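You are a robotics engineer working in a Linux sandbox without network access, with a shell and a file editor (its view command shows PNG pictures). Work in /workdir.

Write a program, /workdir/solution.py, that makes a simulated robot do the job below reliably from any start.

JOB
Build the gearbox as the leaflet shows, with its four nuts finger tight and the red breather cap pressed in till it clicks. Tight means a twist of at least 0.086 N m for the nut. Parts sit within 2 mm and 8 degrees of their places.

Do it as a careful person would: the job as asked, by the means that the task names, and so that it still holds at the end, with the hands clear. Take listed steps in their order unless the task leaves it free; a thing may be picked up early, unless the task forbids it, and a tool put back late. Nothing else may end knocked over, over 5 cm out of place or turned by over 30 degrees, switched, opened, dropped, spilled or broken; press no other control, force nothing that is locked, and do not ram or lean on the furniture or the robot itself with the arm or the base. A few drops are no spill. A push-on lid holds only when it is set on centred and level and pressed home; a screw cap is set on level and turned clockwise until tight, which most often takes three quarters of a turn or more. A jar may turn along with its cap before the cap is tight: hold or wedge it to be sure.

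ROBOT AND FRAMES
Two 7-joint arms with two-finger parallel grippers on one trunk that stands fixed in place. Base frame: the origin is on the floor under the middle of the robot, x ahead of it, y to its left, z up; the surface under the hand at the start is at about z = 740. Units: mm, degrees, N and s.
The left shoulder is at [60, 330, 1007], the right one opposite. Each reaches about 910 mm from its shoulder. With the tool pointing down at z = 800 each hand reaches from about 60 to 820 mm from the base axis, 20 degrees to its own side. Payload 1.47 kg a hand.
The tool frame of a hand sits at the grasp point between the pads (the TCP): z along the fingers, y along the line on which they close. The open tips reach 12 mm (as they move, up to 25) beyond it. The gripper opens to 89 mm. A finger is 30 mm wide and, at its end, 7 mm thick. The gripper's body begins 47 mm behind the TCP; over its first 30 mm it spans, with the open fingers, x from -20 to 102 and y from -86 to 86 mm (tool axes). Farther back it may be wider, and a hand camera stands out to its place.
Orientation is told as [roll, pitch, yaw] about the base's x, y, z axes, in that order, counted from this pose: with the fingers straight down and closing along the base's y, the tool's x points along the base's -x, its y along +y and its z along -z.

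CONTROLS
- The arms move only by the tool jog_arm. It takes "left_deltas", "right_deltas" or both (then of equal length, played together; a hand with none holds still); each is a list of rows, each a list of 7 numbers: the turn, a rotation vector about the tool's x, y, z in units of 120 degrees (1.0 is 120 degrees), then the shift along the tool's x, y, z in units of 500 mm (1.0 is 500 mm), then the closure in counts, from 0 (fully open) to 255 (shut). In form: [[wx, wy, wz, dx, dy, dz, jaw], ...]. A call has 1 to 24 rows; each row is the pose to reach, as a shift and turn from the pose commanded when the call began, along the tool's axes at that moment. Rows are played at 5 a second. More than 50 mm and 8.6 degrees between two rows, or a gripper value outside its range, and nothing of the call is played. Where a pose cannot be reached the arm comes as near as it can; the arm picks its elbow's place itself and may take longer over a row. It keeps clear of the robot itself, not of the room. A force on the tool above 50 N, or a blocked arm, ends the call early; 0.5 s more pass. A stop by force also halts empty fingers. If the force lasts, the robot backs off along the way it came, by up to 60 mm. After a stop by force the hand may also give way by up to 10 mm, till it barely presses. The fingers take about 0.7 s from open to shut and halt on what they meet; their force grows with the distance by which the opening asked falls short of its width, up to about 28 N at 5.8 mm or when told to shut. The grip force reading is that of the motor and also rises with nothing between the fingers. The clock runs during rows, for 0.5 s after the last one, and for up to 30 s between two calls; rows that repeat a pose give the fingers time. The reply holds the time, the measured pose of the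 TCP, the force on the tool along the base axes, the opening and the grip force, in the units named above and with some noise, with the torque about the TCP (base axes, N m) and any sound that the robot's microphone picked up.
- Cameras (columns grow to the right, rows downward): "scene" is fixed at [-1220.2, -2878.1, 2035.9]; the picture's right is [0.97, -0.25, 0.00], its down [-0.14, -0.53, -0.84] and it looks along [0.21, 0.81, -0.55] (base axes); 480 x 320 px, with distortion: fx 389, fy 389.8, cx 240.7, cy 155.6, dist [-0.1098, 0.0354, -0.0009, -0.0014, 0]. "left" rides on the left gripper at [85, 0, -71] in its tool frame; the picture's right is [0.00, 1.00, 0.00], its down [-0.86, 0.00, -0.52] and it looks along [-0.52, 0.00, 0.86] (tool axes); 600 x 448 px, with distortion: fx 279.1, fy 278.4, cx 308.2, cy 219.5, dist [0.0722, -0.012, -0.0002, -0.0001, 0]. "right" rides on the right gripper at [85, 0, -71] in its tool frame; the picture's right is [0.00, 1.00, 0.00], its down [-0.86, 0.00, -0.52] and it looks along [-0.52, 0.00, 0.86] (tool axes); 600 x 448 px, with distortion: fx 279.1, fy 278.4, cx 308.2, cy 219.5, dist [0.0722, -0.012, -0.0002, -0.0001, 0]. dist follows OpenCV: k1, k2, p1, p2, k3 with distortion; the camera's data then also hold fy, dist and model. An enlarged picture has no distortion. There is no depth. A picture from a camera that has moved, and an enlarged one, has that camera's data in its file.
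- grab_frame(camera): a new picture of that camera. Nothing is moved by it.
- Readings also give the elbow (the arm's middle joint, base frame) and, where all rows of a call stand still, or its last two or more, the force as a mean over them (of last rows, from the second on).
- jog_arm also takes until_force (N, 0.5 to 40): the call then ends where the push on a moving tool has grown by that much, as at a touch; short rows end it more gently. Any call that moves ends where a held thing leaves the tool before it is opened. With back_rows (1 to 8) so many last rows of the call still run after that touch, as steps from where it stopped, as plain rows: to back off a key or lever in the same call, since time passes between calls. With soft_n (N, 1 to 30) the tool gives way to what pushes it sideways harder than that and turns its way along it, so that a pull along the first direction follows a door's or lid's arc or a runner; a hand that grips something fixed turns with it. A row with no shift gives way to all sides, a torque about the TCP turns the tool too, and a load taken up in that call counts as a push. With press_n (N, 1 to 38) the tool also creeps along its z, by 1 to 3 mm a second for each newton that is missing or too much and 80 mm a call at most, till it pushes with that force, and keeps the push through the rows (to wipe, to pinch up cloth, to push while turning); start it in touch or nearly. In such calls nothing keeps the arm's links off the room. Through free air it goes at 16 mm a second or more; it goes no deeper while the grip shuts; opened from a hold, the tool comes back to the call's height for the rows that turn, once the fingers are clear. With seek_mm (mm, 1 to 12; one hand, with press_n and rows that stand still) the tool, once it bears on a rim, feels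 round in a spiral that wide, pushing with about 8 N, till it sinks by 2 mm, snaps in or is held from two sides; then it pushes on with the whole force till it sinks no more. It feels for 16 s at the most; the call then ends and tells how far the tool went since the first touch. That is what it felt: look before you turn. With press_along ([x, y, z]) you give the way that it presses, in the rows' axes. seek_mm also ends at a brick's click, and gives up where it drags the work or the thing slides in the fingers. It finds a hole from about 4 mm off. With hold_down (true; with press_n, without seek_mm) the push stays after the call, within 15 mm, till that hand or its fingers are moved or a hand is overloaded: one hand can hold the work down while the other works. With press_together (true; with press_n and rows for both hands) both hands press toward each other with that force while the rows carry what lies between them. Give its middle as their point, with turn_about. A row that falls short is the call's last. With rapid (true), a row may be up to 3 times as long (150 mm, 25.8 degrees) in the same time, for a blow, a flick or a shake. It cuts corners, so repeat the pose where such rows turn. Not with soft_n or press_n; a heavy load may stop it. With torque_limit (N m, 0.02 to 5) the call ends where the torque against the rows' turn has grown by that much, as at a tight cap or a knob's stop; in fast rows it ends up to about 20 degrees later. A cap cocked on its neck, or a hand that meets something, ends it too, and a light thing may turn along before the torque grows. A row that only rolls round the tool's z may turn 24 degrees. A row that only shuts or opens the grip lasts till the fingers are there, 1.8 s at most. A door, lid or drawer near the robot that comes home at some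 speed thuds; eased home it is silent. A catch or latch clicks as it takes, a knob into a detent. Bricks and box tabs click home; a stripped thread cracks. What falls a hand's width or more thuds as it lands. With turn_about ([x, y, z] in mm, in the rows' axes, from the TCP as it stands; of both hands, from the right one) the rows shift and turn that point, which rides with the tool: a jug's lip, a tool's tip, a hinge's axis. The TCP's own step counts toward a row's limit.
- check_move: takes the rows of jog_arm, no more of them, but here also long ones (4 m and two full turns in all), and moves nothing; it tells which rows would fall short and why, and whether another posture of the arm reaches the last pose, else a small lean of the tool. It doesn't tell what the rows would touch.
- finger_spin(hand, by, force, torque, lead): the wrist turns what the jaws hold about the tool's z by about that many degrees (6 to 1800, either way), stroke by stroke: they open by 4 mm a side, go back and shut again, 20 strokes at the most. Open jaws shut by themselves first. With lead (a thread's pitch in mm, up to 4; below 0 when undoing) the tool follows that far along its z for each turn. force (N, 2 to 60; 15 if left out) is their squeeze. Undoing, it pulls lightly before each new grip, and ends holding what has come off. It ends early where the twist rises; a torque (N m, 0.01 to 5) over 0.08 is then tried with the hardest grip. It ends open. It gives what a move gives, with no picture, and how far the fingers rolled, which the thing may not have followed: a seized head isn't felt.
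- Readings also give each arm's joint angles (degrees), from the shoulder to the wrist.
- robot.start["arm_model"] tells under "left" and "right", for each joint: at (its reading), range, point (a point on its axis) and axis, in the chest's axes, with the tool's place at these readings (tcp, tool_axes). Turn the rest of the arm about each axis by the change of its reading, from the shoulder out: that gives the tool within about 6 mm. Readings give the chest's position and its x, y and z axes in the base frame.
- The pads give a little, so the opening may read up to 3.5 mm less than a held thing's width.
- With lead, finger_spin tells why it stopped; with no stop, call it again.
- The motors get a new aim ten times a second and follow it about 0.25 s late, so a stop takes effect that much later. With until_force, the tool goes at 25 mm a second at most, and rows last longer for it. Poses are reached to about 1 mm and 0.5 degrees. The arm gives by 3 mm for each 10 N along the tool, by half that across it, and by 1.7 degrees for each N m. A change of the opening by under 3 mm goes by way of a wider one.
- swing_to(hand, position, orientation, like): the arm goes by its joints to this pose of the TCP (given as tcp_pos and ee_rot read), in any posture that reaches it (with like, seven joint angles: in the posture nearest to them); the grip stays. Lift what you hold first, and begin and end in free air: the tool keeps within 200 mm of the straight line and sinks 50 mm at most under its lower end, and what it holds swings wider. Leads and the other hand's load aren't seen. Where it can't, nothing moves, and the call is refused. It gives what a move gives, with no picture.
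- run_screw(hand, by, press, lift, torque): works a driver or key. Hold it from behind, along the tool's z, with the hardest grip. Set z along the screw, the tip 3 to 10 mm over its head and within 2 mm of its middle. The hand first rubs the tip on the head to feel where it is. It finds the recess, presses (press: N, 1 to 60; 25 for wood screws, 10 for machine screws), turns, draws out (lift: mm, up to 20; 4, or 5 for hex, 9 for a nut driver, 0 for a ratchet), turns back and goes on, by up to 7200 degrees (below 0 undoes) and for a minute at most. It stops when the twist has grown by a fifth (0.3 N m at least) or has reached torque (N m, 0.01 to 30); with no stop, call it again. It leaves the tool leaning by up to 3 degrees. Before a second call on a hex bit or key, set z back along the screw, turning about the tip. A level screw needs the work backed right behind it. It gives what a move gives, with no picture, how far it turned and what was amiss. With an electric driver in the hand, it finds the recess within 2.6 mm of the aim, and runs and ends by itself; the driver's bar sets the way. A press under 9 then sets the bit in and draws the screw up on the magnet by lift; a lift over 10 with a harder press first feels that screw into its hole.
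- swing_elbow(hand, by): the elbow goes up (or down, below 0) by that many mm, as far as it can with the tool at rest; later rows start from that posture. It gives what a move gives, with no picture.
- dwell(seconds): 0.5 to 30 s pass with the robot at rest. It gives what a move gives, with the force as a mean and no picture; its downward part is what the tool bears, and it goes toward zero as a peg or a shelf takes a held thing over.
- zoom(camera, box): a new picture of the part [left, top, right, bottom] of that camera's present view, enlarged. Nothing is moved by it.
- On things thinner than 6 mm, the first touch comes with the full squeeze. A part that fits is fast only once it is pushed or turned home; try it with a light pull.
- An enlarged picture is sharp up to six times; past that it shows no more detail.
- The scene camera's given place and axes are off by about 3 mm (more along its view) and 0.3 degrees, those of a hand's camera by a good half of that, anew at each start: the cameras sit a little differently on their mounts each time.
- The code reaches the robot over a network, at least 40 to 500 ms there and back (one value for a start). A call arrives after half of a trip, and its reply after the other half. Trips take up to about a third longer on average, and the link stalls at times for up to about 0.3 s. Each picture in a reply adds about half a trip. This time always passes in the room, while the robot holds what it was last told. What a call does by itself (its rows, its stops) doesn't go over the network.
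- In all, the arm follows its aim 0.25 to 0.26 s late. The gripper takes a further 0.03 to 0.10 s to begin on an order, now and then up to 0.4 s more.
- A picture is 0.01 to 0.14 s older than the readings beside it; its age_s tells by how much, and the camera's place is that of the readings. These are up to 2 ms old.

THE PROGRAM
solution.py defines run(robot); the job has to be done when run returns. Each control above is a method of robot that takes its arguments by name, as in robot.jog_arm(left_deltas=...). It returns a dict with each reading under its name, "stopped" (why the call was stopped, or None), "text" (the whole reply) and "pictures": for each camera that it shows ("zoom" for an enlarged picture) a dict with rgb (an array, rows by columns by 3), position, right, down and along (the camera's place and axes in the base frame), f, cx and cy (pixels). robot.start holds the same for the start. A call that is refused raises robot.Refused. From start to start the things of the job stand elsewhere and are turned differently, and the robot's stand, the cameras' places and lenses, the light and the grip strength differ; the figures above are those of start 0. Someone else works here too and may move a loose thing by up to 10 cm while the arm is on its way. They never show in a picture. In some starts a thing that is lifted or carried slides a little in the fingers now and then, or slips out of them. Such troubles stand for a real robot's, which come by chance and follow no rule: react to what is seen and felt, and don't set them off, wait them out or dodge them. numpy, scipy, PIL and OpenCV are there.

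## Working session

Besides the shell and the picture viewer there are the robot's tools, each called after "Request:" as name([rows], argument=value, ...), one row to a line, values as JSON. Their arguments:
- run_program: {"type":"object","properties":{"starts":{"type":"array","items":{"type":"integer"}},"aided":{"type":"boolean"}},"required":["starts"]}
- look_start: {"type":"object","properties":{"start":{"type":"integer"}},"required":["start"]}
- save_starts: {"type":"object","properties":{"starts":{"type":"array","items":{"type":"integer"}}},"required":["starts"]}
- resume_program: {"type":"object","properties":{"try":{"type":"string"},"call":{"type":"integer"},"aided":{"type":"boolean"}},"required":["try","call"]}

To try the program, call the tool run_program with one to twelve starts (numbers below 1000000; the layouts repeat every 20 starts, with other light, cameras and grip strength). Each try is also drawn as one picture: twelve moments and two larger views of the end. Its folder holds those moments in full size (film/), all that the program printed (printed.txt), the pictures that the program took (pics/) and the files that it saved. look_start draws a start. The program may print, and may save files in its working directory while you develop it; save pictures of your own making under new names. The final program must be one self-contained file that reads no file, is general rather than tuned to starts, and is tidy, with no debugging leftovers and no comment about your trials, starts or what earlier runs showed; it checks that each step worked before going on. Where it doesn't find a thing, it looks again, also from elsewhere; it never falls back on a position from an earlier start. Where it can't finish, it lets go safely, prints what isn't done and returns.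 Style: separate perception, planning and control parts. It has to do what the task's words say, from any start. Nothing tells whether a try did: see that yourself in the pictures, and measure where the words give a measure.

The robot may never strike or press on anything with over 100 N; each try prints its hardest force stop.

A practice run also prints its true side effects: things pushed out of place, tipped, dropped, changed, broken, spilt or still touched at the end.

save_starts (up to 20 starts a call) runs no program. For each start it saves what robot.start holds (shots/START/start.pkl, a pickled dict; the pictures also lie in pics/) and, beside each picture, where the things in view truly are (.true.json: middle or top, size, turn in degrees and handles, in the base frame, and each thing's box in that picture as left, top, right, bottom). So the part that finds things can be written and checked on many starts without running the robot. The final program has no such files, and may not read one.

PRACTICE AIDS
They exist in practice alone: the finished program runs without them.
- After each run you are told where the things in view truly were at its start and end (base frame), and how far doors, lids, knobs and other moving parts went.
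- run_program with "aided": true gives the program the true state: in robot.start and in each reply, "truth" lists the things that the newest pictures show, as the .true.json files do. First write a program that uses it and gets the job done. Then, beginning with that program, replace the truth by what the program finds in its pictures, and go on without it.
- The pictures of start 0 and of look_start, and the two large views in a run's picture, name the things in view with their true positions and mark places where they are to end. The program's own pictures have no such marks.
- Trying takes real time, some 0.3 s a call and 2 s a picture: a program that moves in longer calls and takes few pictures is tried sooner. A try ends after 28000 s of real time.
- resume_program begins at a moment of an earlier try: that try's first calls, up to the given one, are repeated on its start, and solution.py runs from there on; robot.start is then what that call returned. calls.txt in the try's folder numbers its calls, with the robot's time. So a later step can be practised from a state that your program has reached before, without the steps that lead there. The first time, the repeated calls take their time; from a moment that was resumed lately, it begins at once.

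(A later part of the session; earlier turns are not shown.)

```bash
cd /workdir && wc -l src/*.py && ls dev runs | head -100
```

```text
  110 src/a_geometry.py
  273 src/b_parts.py
  449 src/c_perception.py
  240 src/d_planning.py
  213 src/e_control.py
  277 src/f_job.py
 1562 total
dev:
base0.py
build.py
cal0.py
debug_head.py
facts.py
lg.sh
lib.py
m2.py
m3.py
m4.py
m5.py
m6.py
meas0.py
meas1.py
montage.py
montage2.py
rp.sh
runlib.py
sv.py
t_head.py
t_survey.py
test_fine.py
test_hold.py
test_plan.py
test_survey.py
tile.py

runs:
002_start1
003_start0
004_start0
005_start0
005_start1
005_start9
006_start10
006_start13
006_start15
006_start17
006_start4
006_start7
007_start0
007_start1
008_start10
008_start13
008_start4
009_start20
009_start21
009_start25
009_start28
009_start29
009_start31
009_start35
009_start37
```

```bash
cd /workdir && cat src/a_geometry.py src/b_parts.py
```

```text
"""Builds the two-stage gearbox of the leaflet with two arms and their hand cameras.

The file has five parts: geometry, perception, planning, control and the job itself.
Lengths are in mm, angles in degrees and forces in N. A frame is a 4 x 4 matrix; a hand
pose is the vector [x, y, z, roll, pitch, yaw] with a yaw that is not wrapped.
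"""
from dataclasses import dataclass

import cv2
import numpy as np
from scipy.optimize import least_squares
from scipy.spatial.transform import Rotation


# ======================================================================================
# Geometry
# ======================================================================================

UP = np.array([0.0, 0.0, 1.0])


def frame(position=(0, 0, 0), yaw=0.0, pitch=0.0, roll=0.0):
    result = np.eye(4)
    result[:3, :3] = Rotation.from_euler("xyz", [roll, pitch, yaw], degrees=True).as_matrix()
    result[:3, 3] = position
    return result


def nudge(change):
    """The frame of a small change: a shift and a rotation vector."""
    result = np.eye(4)
    result[:3, :3] = Rotation.from_rotvec(change[3:], degrees=True).as_matrix()
    result[:3, 3] = change[:3]
    return result


def change_between(first, second):
    """The shift and rotation vector, in the first frame's axes, that lead to the second."""
    step = np.linalg.inv(first) @ second
    return np.r_[step[:3, 3], Rotation.from_matrix(step[:3, :3]).as_rotvec(degrees=True)]


def apply(placed, points):
    return np.asarray(points, float) @ placed[:3, :3].T + placed[:3, 3]


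def raised(placed, by):
    return frame((0, 0, by)) @ placed


def heading(placed):
    return float(np.degrees(np.arctan2(placed[1, 0], placed[0, 0])))


def lean(placed):
    return float(np.degrees(np.arccos(np.clip(placed[2, 2], -1, 1))))


def apart(first, second):
    """The level distance between two frames."""
    return float(np.linalg.norm(first[:2, 3] - second[:2, 3]))


def wrap(angle, period=360.0):
    return (angle + period / 2) % period - period / 2


def unit(vectors):
    return vectors / np.maximum(np.linalg.norm(vectors, axis=-1, keepdims=True), 1e-9)


def spokes(angles):
    radians = np.radians(np.asarray(angles, float))
    return np.stack([np.cos(radians), np.sin(radians), np.zeros_like(radians)], axis=-1)


FINGERS_DOWN = np.diag([-1.0, 1.0, -1.0, 1.0])
CAMERA_MOUNT = frame((85.1, 0, -71.3), pitch=-31.1) @ frame(yaw=90)
FULL_OPENING = 89.0
SIDE_SIGN = {"left": 1.0, "right": -1.0}


def tool_frame(pose):
    return frame(pose[:3], pose[5], pose[4], pose[3]) @ FINGERS_DOWN


def tool_pose(tool, near_yaw):
    """The hand pose of a tool frame, with its yaw on the branch next to near_yaw."""
    roll, pitch, yaw = Rotation.from_matrix((tool @ FINGERS_DOWN)[:3, :3]).as_euler(
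        "xyz", degrees=True)
    return np.r_[tool[:3, 3], roll, pitch, near_yaw + wrap(yaw - near_yaw)]


def above(pose, by):
    return pose + np.array([0, 0, by, 0, 0, 0.0])


def tip_reach(opening):
    """How far the fingertips stand beyond the TCP; they swing on 55 mm links."""
    return float(np.sqrt(55.0 ** 2 - (opening / 2 - 9.0) ** 2) - 29.85)


def shoulder(side):
    return np.array([60.0, 330.0 * SIDE_SIGN[side], 1007.0])


def bearing_from_shoulder(side, position):
    offset = np.asarray(position)[:2] - shoulder(side)[:2]
    return float(np.degrees(np.arctan2(offset[1], offset[0])))


@dataclass
class Solid:
    """A box with rounded upright corners about the origin of a frame; also serves as cylinder."""
    placed: np.ndarray
    half: np.ndarray
    rounding: float = 0.0

    def moved(self, by):
        return Solid(by @ self.placed, self.half, self.rounding)

    def distance(self, points):
        beyond = np.abs((points - self.placed[:3, 3]) @ self.placed[:3, :3]) - self.half
        x, y, z = beyond[..., 0] + self.rounding, beyond[..., 1] + self.rounding, beyond[..., 2]
        level = (np.hypot(np.maximum(x, 0), np.maximum(y, 0))
                 + np.minimum(np.maximum(x, y), 0) - self.rounding)
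        return (np.hypot(np.maximum(level, 0), np.maximum(z, 0))
                + np.minimum(np.maximum(level, z), 0))

    def hull(self, margin):
        around = spokes(np.arange(15, 360, 30))
        rim = np.sign(around) * (self.half - self.rounding) + around * (self.rounding + margin)
        return apply(self.placed, np.vstack([rim - UP * self.half, rim + UP * self.half]))

    def skin(self, spacing):
        """Points all over the surface of the box round this solid."""
        ticks = [np.linspace(-1, 1, int(np.ceil(2 * half / spacing)) + 1) for half in self.half]
        grid = np.stack(np.meshgrid(*ticks), -1).reshape(-1, 3)
        return apply(self.placed, grid[np.abs(grid).max(axis=1) == 1] * self.half)


def box(half_x, half_y, bottom, top, centre=(0, 0), rounding=0.0):
    return Solid(frame((*centre, (bottom + top) / 2)),
                 np.array([half_x, half_y, (top - bottom) / 2]), rounding)


def cylinder(radius, bottom, top, centre=(0, 0)):
    return box(radius, radius, bottom, top, centre, radius)


# An edge is a row of six numbers: a point and the direction in which the edge runs there.

def circle(radius, height, centre=(0, 0), count=48):
    outward = spokes(np.arange(count) * 360 / count)
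    return np.hstack([outward * radius + [*centre, height], np.cross(UP, outward)])


def line(start, end, count):
    start, end = np.asarray(start, float), np.asarray(end, float)
    points = start + np.outer(np.arange(1, count + 1) / (count + 1), end - start)
    return np.hstack([points, np.tile(unit(end - start), (count, 1))])


def polygon(corners, count):
    return np.vstack([line(a, b, count) for a, b in zip(corners, np.roll(corners, -1, axis=0))])


def rectangle(half_x, half_y, height, centre=(0, 0), count=16):
    signs = np.array([[1, 1, 0], [-1, 1, 0], [-1, -1, 0], [1, -1, 0]])
    return polygon(signs * [half_x, half_y, 0] + [*centre, height], count)


def hexagon(radius, height, count=8):
    return polygon(spokes(np.arange(0, 360, 60)) * radius + UP * height, count)


def hexagon_ribs(radius, bottom, top, count):
    return np.vstack([line(corner + UP * bottom, corner + UP * top, count)
                      for corner in spokes(np.arange(0, 360, 60)) * radius])


def teeth(number, root, tip, height, phase):
    knee = tip - 1.9
    tooth = np.vstack([line((a, side * wide, height), (b, side * narrow, height), 1)
                       for side in (-1, 1)
                       for a, wide, b, narrow in ((root, 1.1, knee, 1.1), (knee, 1.1, tip, 0.4))])
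    gap = moved_edges(circle(root, height, count=1), frame(yaw=180 / number))
    return np.vstack([moved_edges(np.vstack([tooth, gap]), frame(yaw=(k + phase) * 360 / number))
                      for k in range(number)])


def moved_edges(edges, by):
    return np.hstack([apply(by, edges[:, :3]), edges[:, 3:] @ by[:3, :3].T])


@dataclass(eq=False)
class Kind:
    """What a sort of thing looks like and how it is held, about the middle of its foot."""
    name: str
    edges: list
    solids: list
    level: float                # the height of its most telling edges
    period: float = 0.0         # the turn after which it fits again; 0 where it is round
    look_period: float = 0.0    # the turn after which it looks the same again
    flanks: tuple = ()          # radius, bottom and top of the cylinders whose outline shows
    grip_width: float = 0.0
    grip_height: float = 0.0    # where the fingertips end

    @property
    def height(self):
        return max(solid.placed[2, 3] + solid.half[2] for solid in self.solids)

    @property
    def radius(self):
        return max(max(solid.half[:2]) for solid in self.solids)


# The case and the cover have their y axis along the shafts, toward the yellow mark.
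BENCH_HEIGHT = 740.0
SEATS = ((0.0, 48.0), (0.0, 6.0), (0.0, -36.0))
STUDS = ((-33.0, -68.0), (33.0, 68.0), (33.0, -68.0), (-33.0, 68.0))
BREATHER_HOLE = (31.0, -15.0)
CASE_FLOOR, CASE_RINGS, CASE_RIM, STUD_TOP = 6.7, 11.0, 26.0, 75.0
COVER_PLATE, COVER_SEAT, COVER_RINGS = 37.8, 38.3, 47.1
SHAFT_COLLAR, HEXAGON_TOP, SHAFT_SHOULDER = 8.0, 49.5, 55.5
TOOTH_HEIGHT, GEAR_HEIGHT = 12.0, 20.5
THREAD_PITCH, THREAD_START = 1.25, 71.8
CAP_STEM = 7.0


def seat_rings(height):
    return [circle(radius, height, seat) for seat in SEATS for radius in (16.25, 18.65)]


def hexagon_shaft(name, collar_top, length):
    return Kind(
        name,
        [circle(3.3, length, count=24), circle(4.7, length - 1.5, count=24),
         circle(5.7, SHAFT_SHOULDER - 0.5, count=24), circle(8.3, collar_top),
         circle(8.3, SHAFT_COLLAR), hexagon(6.8, collar_top, 6), hexagon(6.8, HEXAGON_TOP, 6),
         hexagon_ribs(6.8, collar_top, HEXAGON_TOP, 14)],
        [cylinder(4.7, 0, length - 1.5), cylinder(3.3, 0, length),
         cylinder(8.3, SHAFT_COLLAR, collar_top), cylinder(5.8, collar_top, SHAFT_SHOULDER - 0.5)],
        level=HEXAGON_TOP, period=60, look_period=60,
        flanks=((4.7, SHAFT_SHOULDER, length - 1.5), (8.3, SHAFT_COLLAR, collar_top)),
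        grip_width=11.8, grip_height=34.0)


def gear(name, number, root, tip, phase):
    return Kind(
        name,
        [hexagon(7.7, GEAR_HEIGHT, 12), circle(11.0, GEAR_HEIGHT),
         teeth(number, root, tip, TOOTH_HEIGHT, phase)],
        [cylinder(tip, 0, TOOTH_HEIGHT), cylinder(11.0, 0, GEAR_HEIGHT)],
        level=GEAR_HEIGHT, period=60, look_period=180, grip_width=22.0, grip_height=13.5)


BEARING = Kind(
    "ball bearing", [circle(radius, 9.0) for radius in (5.75, 7.05, 8.45, 11.6, 13.0, 14.2)],
    [cylinder(15.0, 0, 9.0)], level=9.0, grip_width=30.0, grip_height=3.0)
PINION_SHAFT = Kind(
    "pinion shaft",
    [circle(3.3, 85.0, count=24), circle(4.7, 83.5, count=24),
     circle(5.7, SHAFT_SHOULDER - 0.5, count=24), teeth(14, 11.3, 15.6, 22.0, 0),
     teeth(14, 11.3, 15.6, 10.0, 0)],
    [cylinder(4.7, 0, 83.5), cylinder(3.3, 0, 85.0), cylinder(15.6, 10.0, 22.0),
     cylinder(5.8, 22.0, SHAFT_SHOULDER)],
    level=22.0, look_period=360 / 14,
    flanks=((4.7, SHAFT_SHOULDER, 83.5), (5.8, 22.0, SHAFT_SHOULDER)),
    grip_width=11.6, grip_height=34.0)
SHORT_SHAFT = hexagon_shaft("short shaft", 10.0, 69.0)
LONG_SHAFT = hexagon_shaft("long shaft", 30.5, 85.0)
LARGE_GEAR = gear("large gear", 28, 25.4, 29.8, 0.5)
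SMALL_GEAR = gear("small gear", 14, 11.3, 15.6, 0)
TEETH = {PINION_SHAFT: (14, 0.0), SMALL_GEAR: (14, 0.0), LARGE_GEAR: (28, 0.5)}  # number, phase
NUT = Kind(
    "nut", [hexagon(7.45, 11.5), circle(4.3, 11.7, count=36), hexagon(7.45, 0.5),
            hexagon_ribs(7.45, 0.5, 11.5, 6)],
    [cylinder(6.5, 0.5, 11.5)], level=11.5, period=60, look_period=60,
    grip_width=13.0, grip_height=4.0)
CAP = Kind(
    "breather cap", [circle(6.5, 22.0), circle(8.0, 20.5), circle(8.0, 8.5)],
    [cylinder(8.0, 8.5, 20.5), cylinder(6.5, 7.0, 22.0), cylinder(4.3, 0, 7.0)],
    level=22.0, flanks=((8.0, 8.5, 20.5),), grip_width=16.0, grip_height=12.0)
COVER = Kind(
    "cover",
    seat_rings(COVER_RINGS) + [rectangle(20.3, 3.4, COVER_PLATE, (0, 73.9), 10)]
    + [circle(5.0, COVER_PLATE, hole, 20) for hole in (*STUDS, BREATHER_HOLE)],
    [box(45, 80, 0, COVER_PLATE, rounding=8)]
    + [cylinder(18.65, COVER_PLATE, COVER_RINGS, seat) for seat in SEATS],
    level=COVER_RINGS, period=360, look_period=360, grip_width=37.3, grip_height=39.5)
CASE = Kind(
    "gear case", seat_rings(CASE_RINGS) + [rectangle(30.2, 3.0, CASE_FLOOR, (0, 89.2), 8)]
    + [circle(2.8, STUD_TOP, stud, 16) for stud in STUDS]
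    + [polygon([(x, y, CASE_RIM - 0.4) for x, y in (
        (41, 50), (13, 75), (-13, 75), (-41, 50), (-41, -50), (-13, -75), (13, -75), (41, -50))], 10)],
    [box(55, 95, 0, CASE_FLOOR, rounding=8)]
    + [box(2.2, 80, 0, CASE_RIM, (x, 0)) for x in (-42.8, 42.8)]
    + [box(45, 2.2, 0, CASE_RIM, (0, y)) for y in (-77.8, 77.8)]
    + [box(15, 7, 0, CASE_RIM).moved(frame((31.7 * x, 67.7 * y, 0), -41.8 * x * y))
       for x, y in np.sign(STUDS)]
    + [cylinder(3.8, 0, STUD_TOP, stud) for stud in STUDS],
    level=CASE_RINGS, look_period=360)
BLOCK = Kind(
    "shaft block",
    [rectangle(25, 105, 13.0, count=30)] + [circle(5.5, 13.0, (0, y), 20) for y in (-27.5, 27.5)],
    [box(25, 105, 0, 13.0)], level=13.0, look_period=180)
BLOCK_SOCKETS = ((0.0, -82.5, 5.0), (0.0, 82.5, 5.0))
LEAFLET = Kind(
    "leaflet", [line((0, -212, 0), (0, 212, 0), 200)],
    [box(3, 215, 0, 310, (3, 0)).moved(frame(pitch=30)), box(40, 215, 0, 200, (155, 0)),
     box(70, 215, 0, 95, (125, 0))], level=0.0)
BACK_OF_BENCH = Kind("back of the bench", [], [box(40, 650, 0, 200, (405, 0))], level=0.0)


@dataclass(eq=False)
class Slot:
    """A place in the gearbox: its point in the case, and heights of the part's foot."""
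    name: str
    kind: Kind
    point: tuple
    home: float
    entry: float                # where the part first meets the gearbox on its way down
    ring: float = None          # the top of a bearing's seat
    shaft: "Slot" = None        # the shaft that a gear goes onto
    mate: "Slot" = None         # the gear that it meshes with


def leaflet_steps():
    """The slots of the gearbox in the order in which the leaflet fills them."""
    names, shafts = ("input", "middle", "output"), (PINION_SHAFT, SHORT_SHAFT, LONG_SHAFT)
    tops = [CASE_FLOOR + shaft.height for shaft in shafts]
    pinion, short, long = (Slot(kind.name, kind, seat, CASE_FLOOR, CASE_FLOOR + BEARING.height)
                           for kind, seat in zip(shafts, SEATS))
    low, high, plate = CASE_FLOOR + 10, CASE_FLOOR + 10 + GEAR_HEIGHT, CASE_RIM + COVER_PLATE
    small = Slot("small gear", SMALL_GEAR, SEATS[1], high, tops[1], shaft=short)
    return [
        *(Slot(f"lower {name} bearing", BEARING, seat, CASE_FLOOR, CASE_RINGS, CASE_RINGS)
          for name, seat in zip(names, SEATS)),
        pinion, short, long,
        Slot("middle large gear", LARGE_GEAR, SEATS[1], low, tops[1], shaft=short, mate=pinion),
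        small,
        Slot("output large gear", LARGE_GEAR, SEATS[2], high, tops[2], shaft=long, mate=small),
        Slot("cover", COVER, (0, 0), CASE_RIM, STUD_TOP),
        *(Slot(f"upper {name} bearing", BEARING, seat, CASE_RIM + COVER_SEAT, top,
               CASE_RIM + COVER_RINGS) for name, seat, top in zip(names, SEATS, tops)),
        *(Slot(f"nut {k + 1}", NUT, stud, plate, STUD_TOP) for k, stud in enumerate(STUDS)),
        Slot("breather cap", CAP, BREATHER_HOLE, plate - CAP_STEM, plate)]


@dataclass(eq=False)
class Thing:
    kind: Kind
    placed: np.ndarray

    @property
    def position(self):
        return self.placed[:3, 3]

    @property
    def solids(self):
        return [solid.moved(self.placed) for solid in self.kind.solids]


def solids_of(things):
    return [solid for thing in things for solid in thing.solids]


def finger_solids(opening):
    """The pads, their backings and their links, in the tool frame."""
    tip, gap = tip_reach(opening), opening / 2
    return [solid for side in (-1, 1) for solid in (
        box(15, 3.5, tip - 39, tip, (0, side * (gap + 3.5))),
        box(9, 3.5, tip - 39, tip - 8, (0, side * (gap + 10.5))),
        box(14, 15, tip - 62, tip - 37, (0, side * (gap + 17))))]


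def body_solids(opening):
    """The knuckles, the gripper's body, its camera and the wrist, in the tool frame."""
    return [
        box(14, opening / 2 + 42, -85, -44), box(26, 44, -80, -46), box(42, 52, -230, -77),
        box(58, 18, -120, -75), box(18, 18, -100, -53, (86, 0)), box(20, 8, -120, -75, (55, 0))]
```

```bash
cd /workdir && cat src/c_perception.py
```

```text
# ======================================================================================
# Perception
# ======================================================================================

class View:
    """A picture together with the place of the camera that took it."""

    def __init__(self, picture, mount_error=np.zeros(6), bias=np.zeros(3)):
        self.rgb = np.ascontiguousarray(picture["rgb"])
        axes = np.array([picture["right"], picture["down"], picture["along"]]).T
        self.told = frame(picture["position"])
        self.told[:3, :3] = Rotation.from_matrix(axes).as_matrix()
        self.focal = np.array([picture["f"], picture.get("fy", picture["f"])])
        self.centre = np.array([picture["cx"], picture["cy"]])
        self.distortion = np.asarray(picture.get("dist", (0.0, 0.0)))[:2]
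        self.clear = np.ones(self.rgb.shape[:2], np.uint8)
        self.correct(mount_error, bias)

    def correct(self, mount_error, bias):
        unbiased = frame(-bias) @ self.told
        self.tool = unbiased @ np.linalg.inv(CAMERA_MOUNT)
        self.camera = unbiased @ nudge(mount_error)
        self.eye = self.camera[:3, 3]

    def stretch(self, flat):
        squared = np.minimum(np.sum(flat * flat, axis=-1, keepdims=True), 3.0)
        return 1 + squared * (self.distortion[0] + squared * self.distortion[1])

    def project(self, points):
        local = (points - self.eye) @ self.camera[:3, :3]
        flat = local[..., :2] / np.maximum(local[..., 2:], 5.0)
        return flat * self.stretch(flat) * self.focal + self.centre

    def on_level(self, pixels, height):
        """Where the rays through these pixels meet the level plane at this height."""
        seen = flat = (np.asarray(pixels, float) - self.centre) / self.focal
        for _ in range(6):
            flat = seen / self.stretch(flat)
        rays = np.concatenate([flat, np.ones_like(flat[..., :1])], -1) @ self.camera[:3, :3].T
        return self.eye + rays * (height - self.eye[2]) / np.minimum(rays[..., 2:], -0.05)

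    def pixels_per_mm(self, point):
        return self.focal[0] / max((point - self.eye) @ self.camera[:3, 2], 50.0)

    def smoothed(self, sigma):
        """The picture on a scale on which edges count about alike in light and shade."""
        return cv2.GaussianBlur(np.log(self.rgb.astype(np.float32) + 30), (0, 0), sigma)

    def covered_by(self, solids, margin):
        mask = np.zeros(self.rgb.shape[:2], np.uint8)
        for solid in solids:
            corners = np.clip(self.project(solid.hull(margin)), -20000, 20000).astype(np.int32)
            cv2.fillConvexPoly(mask, cv2.convexHull(corners), 1)
        return mask

    def fingers(self, opening):
        return [solid.moved(self.tool) for solid in finger_solids(opening)]

    def mask_hand(self, opening):
        self.clear = 1 - self.covered_by(self.fingers(opening), 4)
        self.clear[max(int(self.centre[1] + 0.73 * self.focal[1]), 0):] = 0
        return self


def sample(image, pixels):
    pixels = pixels.astype(np.float32)
    return cv2.remap(image, pixels[..., 0], pixels[..., 1], cv2.INTER_LINEAR,
                     borderMode=cv2.BORDER_CONSTANT if image.ndim == 2 else cv2.BORDER_REPLICATE)


def visible_edges(kind, placed, eye, blockers=()):
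    """The edges of a thing that can be seen from the eye, in the thing's own frame."""
    inverse = np.linalg.inv(placed)
    eye = apply(inverse, eye)
    sideways = unit(np.cross(UP, eye))
    outline = [line(side * radius * sideways + UP * bottom, side * radius * sideways + UP * top,
                    int((top - bottom) / 1.5))
               for radius, bottom, top in kind.flanks for side in (-1, 1)]
    edges = np.vstack(kind.edges + outline)
    sight = edges[:, None, :3] + unit(eye - edges[:, None, :3]) * np.geomspace(1, 110, 36)[:, None]
    hidden = np.zeros(len(edges), bool)
    middle = sight.mean(axis=0)
    spread = np.linalg.norm(edges[:, :3] - edges[:, :3].mean(axis=0), axis=1).max()
    for solid in kind.solids + [blocker.moved(inverse) for blocker in blockers]:
        if solid.distance(middle).min() < spread:
            hidden |= solid.distance(sight).min(axis=1) < -0.3
    return edges[~hidden]


def doubled(along):
    """What edge_directions shows on an edge that runs along these vectors."""
    return np.c_[along[:, 1] ** 2 - along[:, 0] ** 2, -2 * along[:, 0] * along[:, 1]]


def edge_directions(image, faint):
    """An image's gradients as doubled angles, of length one unless they are faint."""
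    dx, dy = (cv2.Sobel(image, cv2.CV_32F, *order, scale=1 / 8) for order in ((1, 0), (0, 1)))
    xx, yy, xy = (dx * dx).sum(-1), (dy * dy).sum(-1), (dx * dy).sum(-1)
    return np.dstack([xx - yy, 2 * xy]) / (xx + yy + faint ** 2)[..., None]


def direction_field(views, plane, half, step):
    """Edge directions in a square of a plane, averaged over the views."""
    ticks = np.arange(-half, half + 1) * step
    points = apply(plane, np.stack([*np.meshgrid(ticks, ticks), np.zeros((len(ticks),) * 2)], -1))
    total, weight = 0.0, 0.0
    for view in views:
        pixels = view.project(points)
        blur = float(np.clip(0.5 * step * view.pixels_per_mm(plane[:3, 3]), 0.6,
                             step * view.focal[0] / 250))
        flat = sample(view.smoothed(max(blur, 0.6)), pixels)
        seen = cv2.erode(sample(view.clear, pixels), np.ones((3, 3), np.uint8))
        total = total + edge_directions(flat, 0.04) * seen[..., None]
        weight = weight + seen
    return (total / np.maximum(weight, min(len(views), 2))[..., None]).astype(np.float32)


def search(views, kind, guess, span, turns, step, blockers=()):
    """Slides and turns a thing's edges over its level; gives the best frame and its score."""
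    plane = guess @ frame((0, 0, kind.level))
    eye = apply(np.linalg.inv(plane), views[0].eye)
    outlines = []
    for turn in turns:
        edges = visible_edges(kind, guess @ frame(yaw=turn),
                              views[0].eye if len(views) == 1 else apply(guess, UP * 1000), blockers)
        if len(edges) < 12:
            return guess, 0.0
        edges = moved_edges(edges, frame((0, 0, -kind.level), turn))
        ends = np.stack([edges[:, :3], edges[:, :3] + 0.01 * edges[:, 3:]])
        if len(views) == 1:
            ends = eye + (ends - eye) * eye[2] / (eye[2] - ends[..., 2:])
        outlines.append((ends[0, :, :2] / step, unit(ends[1, :, :2] - ends[0, :, :2])))
    size = int(max(np.abs(points).max() for points, _ in outlines)) + 2
    reach = int(span / step)
    field = cv2.GaussianBlur(direction_field(views, plane, size + reach, step), (0, 0), 0.6)
    best = (guess, -1.0)
    for turn, (points, along) in zip(turns, outlines):
        template = np.zeros((2 * size + 1, 2 * size + 1, 2), np.float32)
        column, row = np.round(points + size).astype(int).T
        np.add.at(template, (row, column), doubled(along))
        _, score, _, at = cv2.minMaxLoc(cv2.matchTemplate(field, template, cv2.TM_CCORR))
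        if score / len(points) > best[1]:
            shift = (np.array(at) - reach) * step
            best = (guess @ frame((*shift, 0), turn), score / len(points))
    return best


@dataclass
class EdgeMatch:
    """Model points of a thing, each paired with the nearest strong edge in one view."""
    view: View
    points: np.ndarray
    pixels: np.ndarray
    normals: np.ndarray
    weights: np.ndarray

    def misses(self, placed):
        offsets = self.view.project(apply(placed, self.points)) - self.pixels
        return np.sum(offsets * self.normals, axis=1)


def match_edges(view, image, edges, placed, reach):
    points = apply(placed, edges[:, :3])
    pixels = view.project(points)
    inside = sample(view.clear, pixels[None])[0] > 0
    along = unit(view.project(points + 0.01 * edges[:, 3:] @ placed[:3, :3].T) - pixels)
    normals = along[:, ::-1] * [1, -1]
    scale = view.pixels_per_mm(points.mean(axis=0))
    offsets = np.linspace(-1, 1, 41) * max(reach * scale, 2.0)
    probes = pixels[:, None] + normals[:, None] * offsets[:, None]

    def slope(direction):
        shift = 0.7 * direction[:, None]
        return np.linalg.norm(sample(image, probes + shift) - sample(image, probes - shift), axis=-1)

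    across = slope(normals)
    peaks = np.zeros_like(across)
    peaks[:, 1:-1] = (across[:, 1:-1] >= across[:, :-2]) & (across[:, 1:-1] > across[:, 2:])
    peaks *= across * (across > 1.5 * slope(along))
    best = np.argmax(peaks * np.exp(-np.linspace(-1, 1, 41) ** 2), axis=1)
    rows = np.arange(len(best))
    weights = np.clip(peaks[rows, best] / 0.04 - 0.4, 0, 1) * inside
    return EdgeMatch(view, edges[:, :3], probes[rows, best], normals / scale, weights)


ON_ITS_FOOT = np.array([5.0, 5.0, 0.01, 0.01, 0.01, 20.0])


def refine(view, kind, guess, freedom=ON_ITS_FOOT, blockers=(), expected=None, pivot=None):
    """Fits a thing's edges to the view; gives its frame and the share of edges that fit.

    The freedom tells how far the thing may well have shifted and turned from the expected
    frame, along and about the axes of the pivot.
    """
    expected = guess if expected is None else expected
    pivot = expected if pivot is None else pivot
    lever = np.linalg.inv(pivot) @ expected
    image = view.smoothed(0.9)
    change, placed = change_between(pivot, guess @ np.linalg.inv(lever)), guess
    edges = visible_edges(kind, guess, view.eye, blockers)
    if len(edges) < 12:
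        return guess, 0.0
    for reach in (0.9, 0.6, 0.4, 0.3):
        match = match_edges(view, image, edges, placed, reach)

        def residuals(step):
            misses = match.misses(pivot @ nudge(change + step) @ lever) * match.weights
            return np.r_[soften(misses, reach / 4), 0.3 * (change + step) / freedom]

        change = change + least_squares(residuals, np.zeros(6), method="lm", max_nfev=70).x
        placed = pivot @ nudge(change) @ lever
    return placed, float(np.mean(match.weights * (np.abs(match.misses(placed)) < 0.25)))


def soften(misses, scale):
    """Residuals whose squares grow only slowly for outliers."""
    return np.sign(misses) * scale * np.sqrt(np.log1p((misses / scale) ** 2))


def turns_of(kind, step):
    if not kind.look_period:
        return np.zeros(1)
    count = int(np.ceil(np.radians(kind.look_period) * kind.radius / (1.6 * step)))
    return np.arange(count) * kind.look_period / count


def locate(view, kind, guess, span, blockers=()):
    """The exact frame of a thing that stands near the guess, and how well it fits."""
    step = max(0.3, kind.radius / 60)
    alike = round(kind.look_period / kind.period) if kind.period else 1
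    starts = [search([view], kind, guess, span, turns, step, blockers)[0]
              for turns in np.array_split(turns_of(kind, step), alike)]
    return max((refine(view, kind, start, blockers=blockers) for start in starts),
               key=lambda found: found[1])


BETWEEN_PADS = np.array([5.0, 0.7, 5.0, 0.5, 15.0, 3.0])
UNSLIPPED = np.array([1.0, 0.7, 0.1, 0.3, 0.5, 2.0])


def slid(held, change):
    """A held thing's frame after it has shifted and turned between the pads."""
    pivot = frame((0, 0, tip_reach(held.kind.grip_width) - 6))
    return pivot @ nudge(change) @ np.linalg.inv(pivot) @ held.placed


def locate_held(view, held):
    """Where a thing now is in the fingers (in the tool frame), and how well it fits."""
    kind, expected = held.kind, view.tool @ held.placed
    fingers = view.fingers(kind.grip_width + 0.8)
    pivot = view.tool @ frame((0, 0, tip_reach(kind.grip_width) - 6))
    stayed = refine(view, kind, expected, UNSLIPPED, fingers, expected, pivot)
    field = cv2.GaussianBlur(edge_directions(view.smoothed(1.0), 0.012), (0, 0), 1.5)
    shifts = np.stack(np.meshgrid(np.arange(-10, 10.1, 0.5), [0.0], np.arange(-6, 14.1, 0.5)), -1)
    shifts, candidates = shifts.reshape(-1, 3), []
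    for tilt in np.arange(-24, 24.1, 2.0):
        placed = view.tool @ slid(held, [0, 0, 0, 0, tilt, 0])
        edges = moved_edges(visible_edges(kind, placed, view.eye, fingers), placed)[::2]
        along = unit(view.project(edges[:, :3] + 0.01 * edges[:, 3:]) - view.project(edges[:, :3]))
        pixels = view.project(edges[:, :3] + (shifts @ view.tool[:3, :3].T)[:, None])
        scores = np.sum(sample(field, pixels) * doubled(along), axis=-1).mean(axis=1)
        candidates.append((scores.max(), [*shifts[scores.argmax()], 0, tilt, 0]))
    moved = max((refine(view, kind, view.tool @ slid(held, change), BETWEEN_PADS, fingers,
                        expected, pivot) for _, change in sorted(candidates)[-3:]),
                key=lambda found: found[1])
    note('   held', *[x for p, f in (stayed, moved) for x in (change_between(pivot, p @ np.linalg.inv(expected) @ pivot), f)])  #dbg
    placed, fit = moved if moved[1] > stayed[1] + 0.12 else stayed
    return np.linalg.inv(view.tool) @ placed, fit


def calibrate(views, readings, case):
    """Finds a hand camera's mount error and bias, and the case, from views round the case."""
    bias = np.mean([view.told[:3, 3] - apply(tool, CAMERA_MOUNT[:3, 3])
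                    for view, tool in zip(views, readings)], axis=0)
    matches = []
    for view in views:
        view.correct(np.zeros(6), bias)
        placed, _ = search([view], CASE, case, 12, np.arange(-3, 3.1, 0.75), 0.5)
        placed, fit = refine(view, CASE, placed, np.array([5, 5, 3, 0.5, 0.5, 3.0]))
        if fit > 0.4:
            edges = visible_edges(CASE, placed, view.eye)
            matches.append(match_edges(view, view.smoothed(0.9), edges[edges[:, 2] == CASE_RINGS],
                                       placed, 0.4))
    if len(matches) < 3:
        return None

    def residuals(trial):
        for match in matches:
            match.view.correct(trial[:6], bias)
        placed = case @ frame((*trial[6:8], 0), trial[8])
        misses = np.concatenate([match.misses(placed) * match.weights for match in matches])
        return np.r_[soften(misses, 0.15), 0.1 * trial[:3], 0.8 * trial[3:6]]

    solved = least_squares(residuals, np.zeros(9)).x
    return solved[:6], bias, case @ frame((*solved[6:8], 0), solved[8])


def colour_masks(view):
    """Pixel masks of the parts' colours, judged against the bench top's own colour."""
    rgb = cv2.GaussianBlur(view.rgb.astype(np.float32), (0, 0), 0.7) + 8
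    pixels = rgb[view.clear > 0][::7]
    brightness = pixels.sum(axis=1)
    bench = np.median(pixels[brightness > 0.8 * np.percentile(brightness, 85)], axis=0)
    red, green, blue = np.moveaxis(np.log(rgb / bench), -1, 0)
    return {"blue": (blue - red > 0.4) & (blue - green > 0.2),
            "red": (red - green > 0.35) & (red - green > 2 * (green - blue)),
            "yellow": (green - blue > 0.2) & (red - green > -0.03) & (red - blue > 0.3),
            "green": (green - red > 0.12) & (blue - green < 0.1),
            "dark": np.maximum(red, blue) < -0.95}


def yellow_share(views, placed, mark):
    """How yellow the views are, on average, along a mark on the case or the cover."""
    points = apply(placed, np.add(mark, np.outer(np.linspace(-15, 15, 7), [1, 0, 0])))
    return np.mean([sample(colour_masks(view)["yellow"].astype(np.float32),
                           view.project(points)[None]) for view in views])


def find_marked(views, kind, centre, span):
    """Finds the case or the cover by its rings, and its heading by the yellow mark."""
    mark = (0, 89.2, CASE_FLOOR) if kind is CASE else (0, 73.9, COVER_PLATE)
    rings = Kind(kind.name, [moved_edges(ring, frame((0, -SEATS[1][1], 0)))
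                             for ring in seat_rings(kind.level)], [], kind.level)
    middle, _ = search(views, rings, frame((*centre[:2], BENCH_HEIGHT)), span,
                       np.arange(0, 180, 3.0), 1.6)
    middle, score = search(views, rings, middle, 6, np.arange(-3, 3.1, 0.75), 0.8)
    ways = [middle @ frame(yaw=turn) @ frame((0, -SEATS[1][1], 0)) for turn in (0, 180)]
    shares = [yellow_share(views, way, mark) for way in ways]
    note('marked', kind.name, score, shares, ways[np.argmax(shares)][:3, 3], heading(ways[np.argmax(shares)]))  #dbg
    return Thing(kind, ways[np.argmax(shares)]) if score > 0.3 and max(shares) > 0.03 else None


def find_leaflet(views, case):
    """Finds the foot of the leaflet, which stands behind the case."""
    placed, score = search(views, LEAFLET, case @ frame((230, 0, 0)), 190,
                           np.arange(-32, 32.1, 0.6), 2.0)
    note('leaflet', score, placed[:3, 3], heading(placed))  #dbg
    return Thing(LEAFLET, placed) if score > 0.3 else None


def on_bench(case, points, margin=0.0):
    """Whether points lie on the stretch of bench round the case that the parts are laid out on."""
    x, y, _ = np.moveaxis(apply(np.linalg.inv(case), points), -1, 0)
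    return (x > margin - 212) & (x < 420 - margin) & (np.abs(y) < 630 - margin)


def blobs(mask, closing):
    kernel = cv2.getStructuringElement(cv2.MORPH_ELLIPSE, (closing, closing))
    closed = cv2.morphologyEx(mask.astype(np.uint8), cv2.MORPH_CLOSE, kernel)
    for contour in cv2.findContours(closed, cv2.RETR_EXTERNAL, cv2.CHAIN_APPROX_NONE)[0]:
        if len(contour) >= 12:
            yield contour


def spot_parts(view, case, solids):
    """Roughly finds the loose parts that one wide view shows whole and clear of the solids."""
    rows, columns = view.clear.shape
    ground = view.on_level(np.dstack(np.meshgrid(np.arange(columns), np.arange(rows))), BENCH_HEIGHT)
    steep = unit(view.eye - ground)[..., 2] > 0.55
    usable = (view.clear & (1 - view.covered_by(solids, 6)) & on_bench(case, ground) & steep)
    inner = cv2.erode(usable, np.ones((3, 3), np.uint8), borderValue=0)
    masks = colour_masks(view)
    image = view.smoothed(0.8)
    contrast = np.hypot(*(cv2.Sobel(image, cv2.CV_32F, *order, scale=1 / 8)
                          for order in ((1, 0), (0, 1)))).max(axis=-1)
    busy = (contrast > 0.045) | masks["blue"] | masks["red"] | masks["yellow"] | masks["dark"]
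    found = []
    for contour in blobs(busy & (usable > 0), 3):
        outline = contour[:, 0]
        filled = cv2.drawContours(np.zeros_like(usable), [contour], 0, 1, -1)
        share = {name: mask[filled > 0].mean() for name, mask in masks.items()}
        flat = view.on_level(outline, BENCH_HEIGHT + 8)[:, :2].astype(np.float32)
        sight = unit(view.eye - np.r_[flat.mean(axis=0), BENCH_HEIGHT])
        area = cv2.contourArea(flat) * sight[2]
        cut = 1 - inner[outline[:, 1], outline[:, 0]].mean()
        kind, colour = classify(share, area, cut)
        if DEBUG_BLOBS is not None: DEBUG_BLOBS.append((kind, flat.mean(axis=0), area, cut, share, contour))  #dbg
        if kind is None:
            continue
        if colour:
            core = np.argwhere(masks[colour] & (filled > 0))
        else:
            depth = cv2.distanceTransform(filled, cv2.DIST_L2, 3)
            core = np.argwhere(depth > 0.75 * depth.max())
        middle = view.on_level(core[:, ::-1].mean(axis=0), BENCH_HEIGHT + 0.6 * kind.level)
        found.append(Thing(kind, frame((*middle[:2], BENCH_HEIGHT))))
    view.usable = usable  #dbg
    return found


def classify(share, area, cut):
    """The kind of part that a patch is, and the colour that marks its middle."""
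    if cut > 0.3:
        return None, None
    if share["yellow"] > 0.3 and 1200 < area < 5500:
        return LARGE_GEAR, "yellow"
    if share["red"] > 0.2 and 120 < area < 1000:
        return CAP, "red"
    if share["blue"] > 0.08 and 350 < area < 1700:
        return BEARING, "blue"
    if max(share["yellow"], share["red"], share["blue"], share["green"]) > 0.25:
        return None, None
    if share["dark"] > 0.2 and 550 < area < 1900:
        return SMALL_GEAR, "dark"
    if cut < 0.1 and 110 < area < 600:
        return NUT, None
    if cut < 0.2 and 650 < area < 2200:
        return PINION_SHAFT, None
    return None, None


def spot_in_all(views, case, solids):
    """Joins the views' sightings; gives each part with its best view, the surest first."""
    groups = []
    for view in views:
        for thing in spot_parts(view, case, solids):
            group = next((g for g in groups if apart(g[0][0].placed, thing.placed) < 18), None)
            if group is None:
                groups.append([(thing, view)])
            else:
                group.append((thing, view))
    merged = []
    for group in sorted(groups, key=len, reverse=True):
        kinds = [thing.kind for thing, _ in group]
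        kind = max(kinds, key=kinds.count)
        middle = np.median([thing.position for thing, _ in group if thing.kind is kind], axis=0)
        view = min((view for _, view in group), key=lambda v: np.linalg.norm(v.eye - middle))
        merged.append((Thing(kind, frame(middle)), view))
    return merged


def find_block(views, case):
    """Finds the blue block in which the two plain shafts stand."""
    patches = []
    for view in views:
        for contour in blobs(colour_masks(view)["blue"] & (view.clear > 0), 5):
            flat = view.on_level(contour[:, 0], BENCH_HEIGHT + BLOCK.level)
            area = cv2.contourArea(flat[:, :2].astype(np.float32))
            if 4000 < area < 18000 and on_bench(case, flat, -20).all():
                patches.append((abs(area - 11500), tuple(flat.mean(axis=0)[:2])))
    if not patches:
        return None
    placed, _ = search(views, BLOCK, frame((*min(patches)[1], BENCH_HEIGHT)), 70,
                       np.arange(-90, 90, 1.5), 1.6)
    placed, score = search(views, BLOCK, placed, 5, np.arange(-2, 2.1, 0.5), 0.8)
    note('block', score, placed[:3, 3], heading(placed))  #dbg
    return Thing(BLOCK, placed) if score > 0.3 else None
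```

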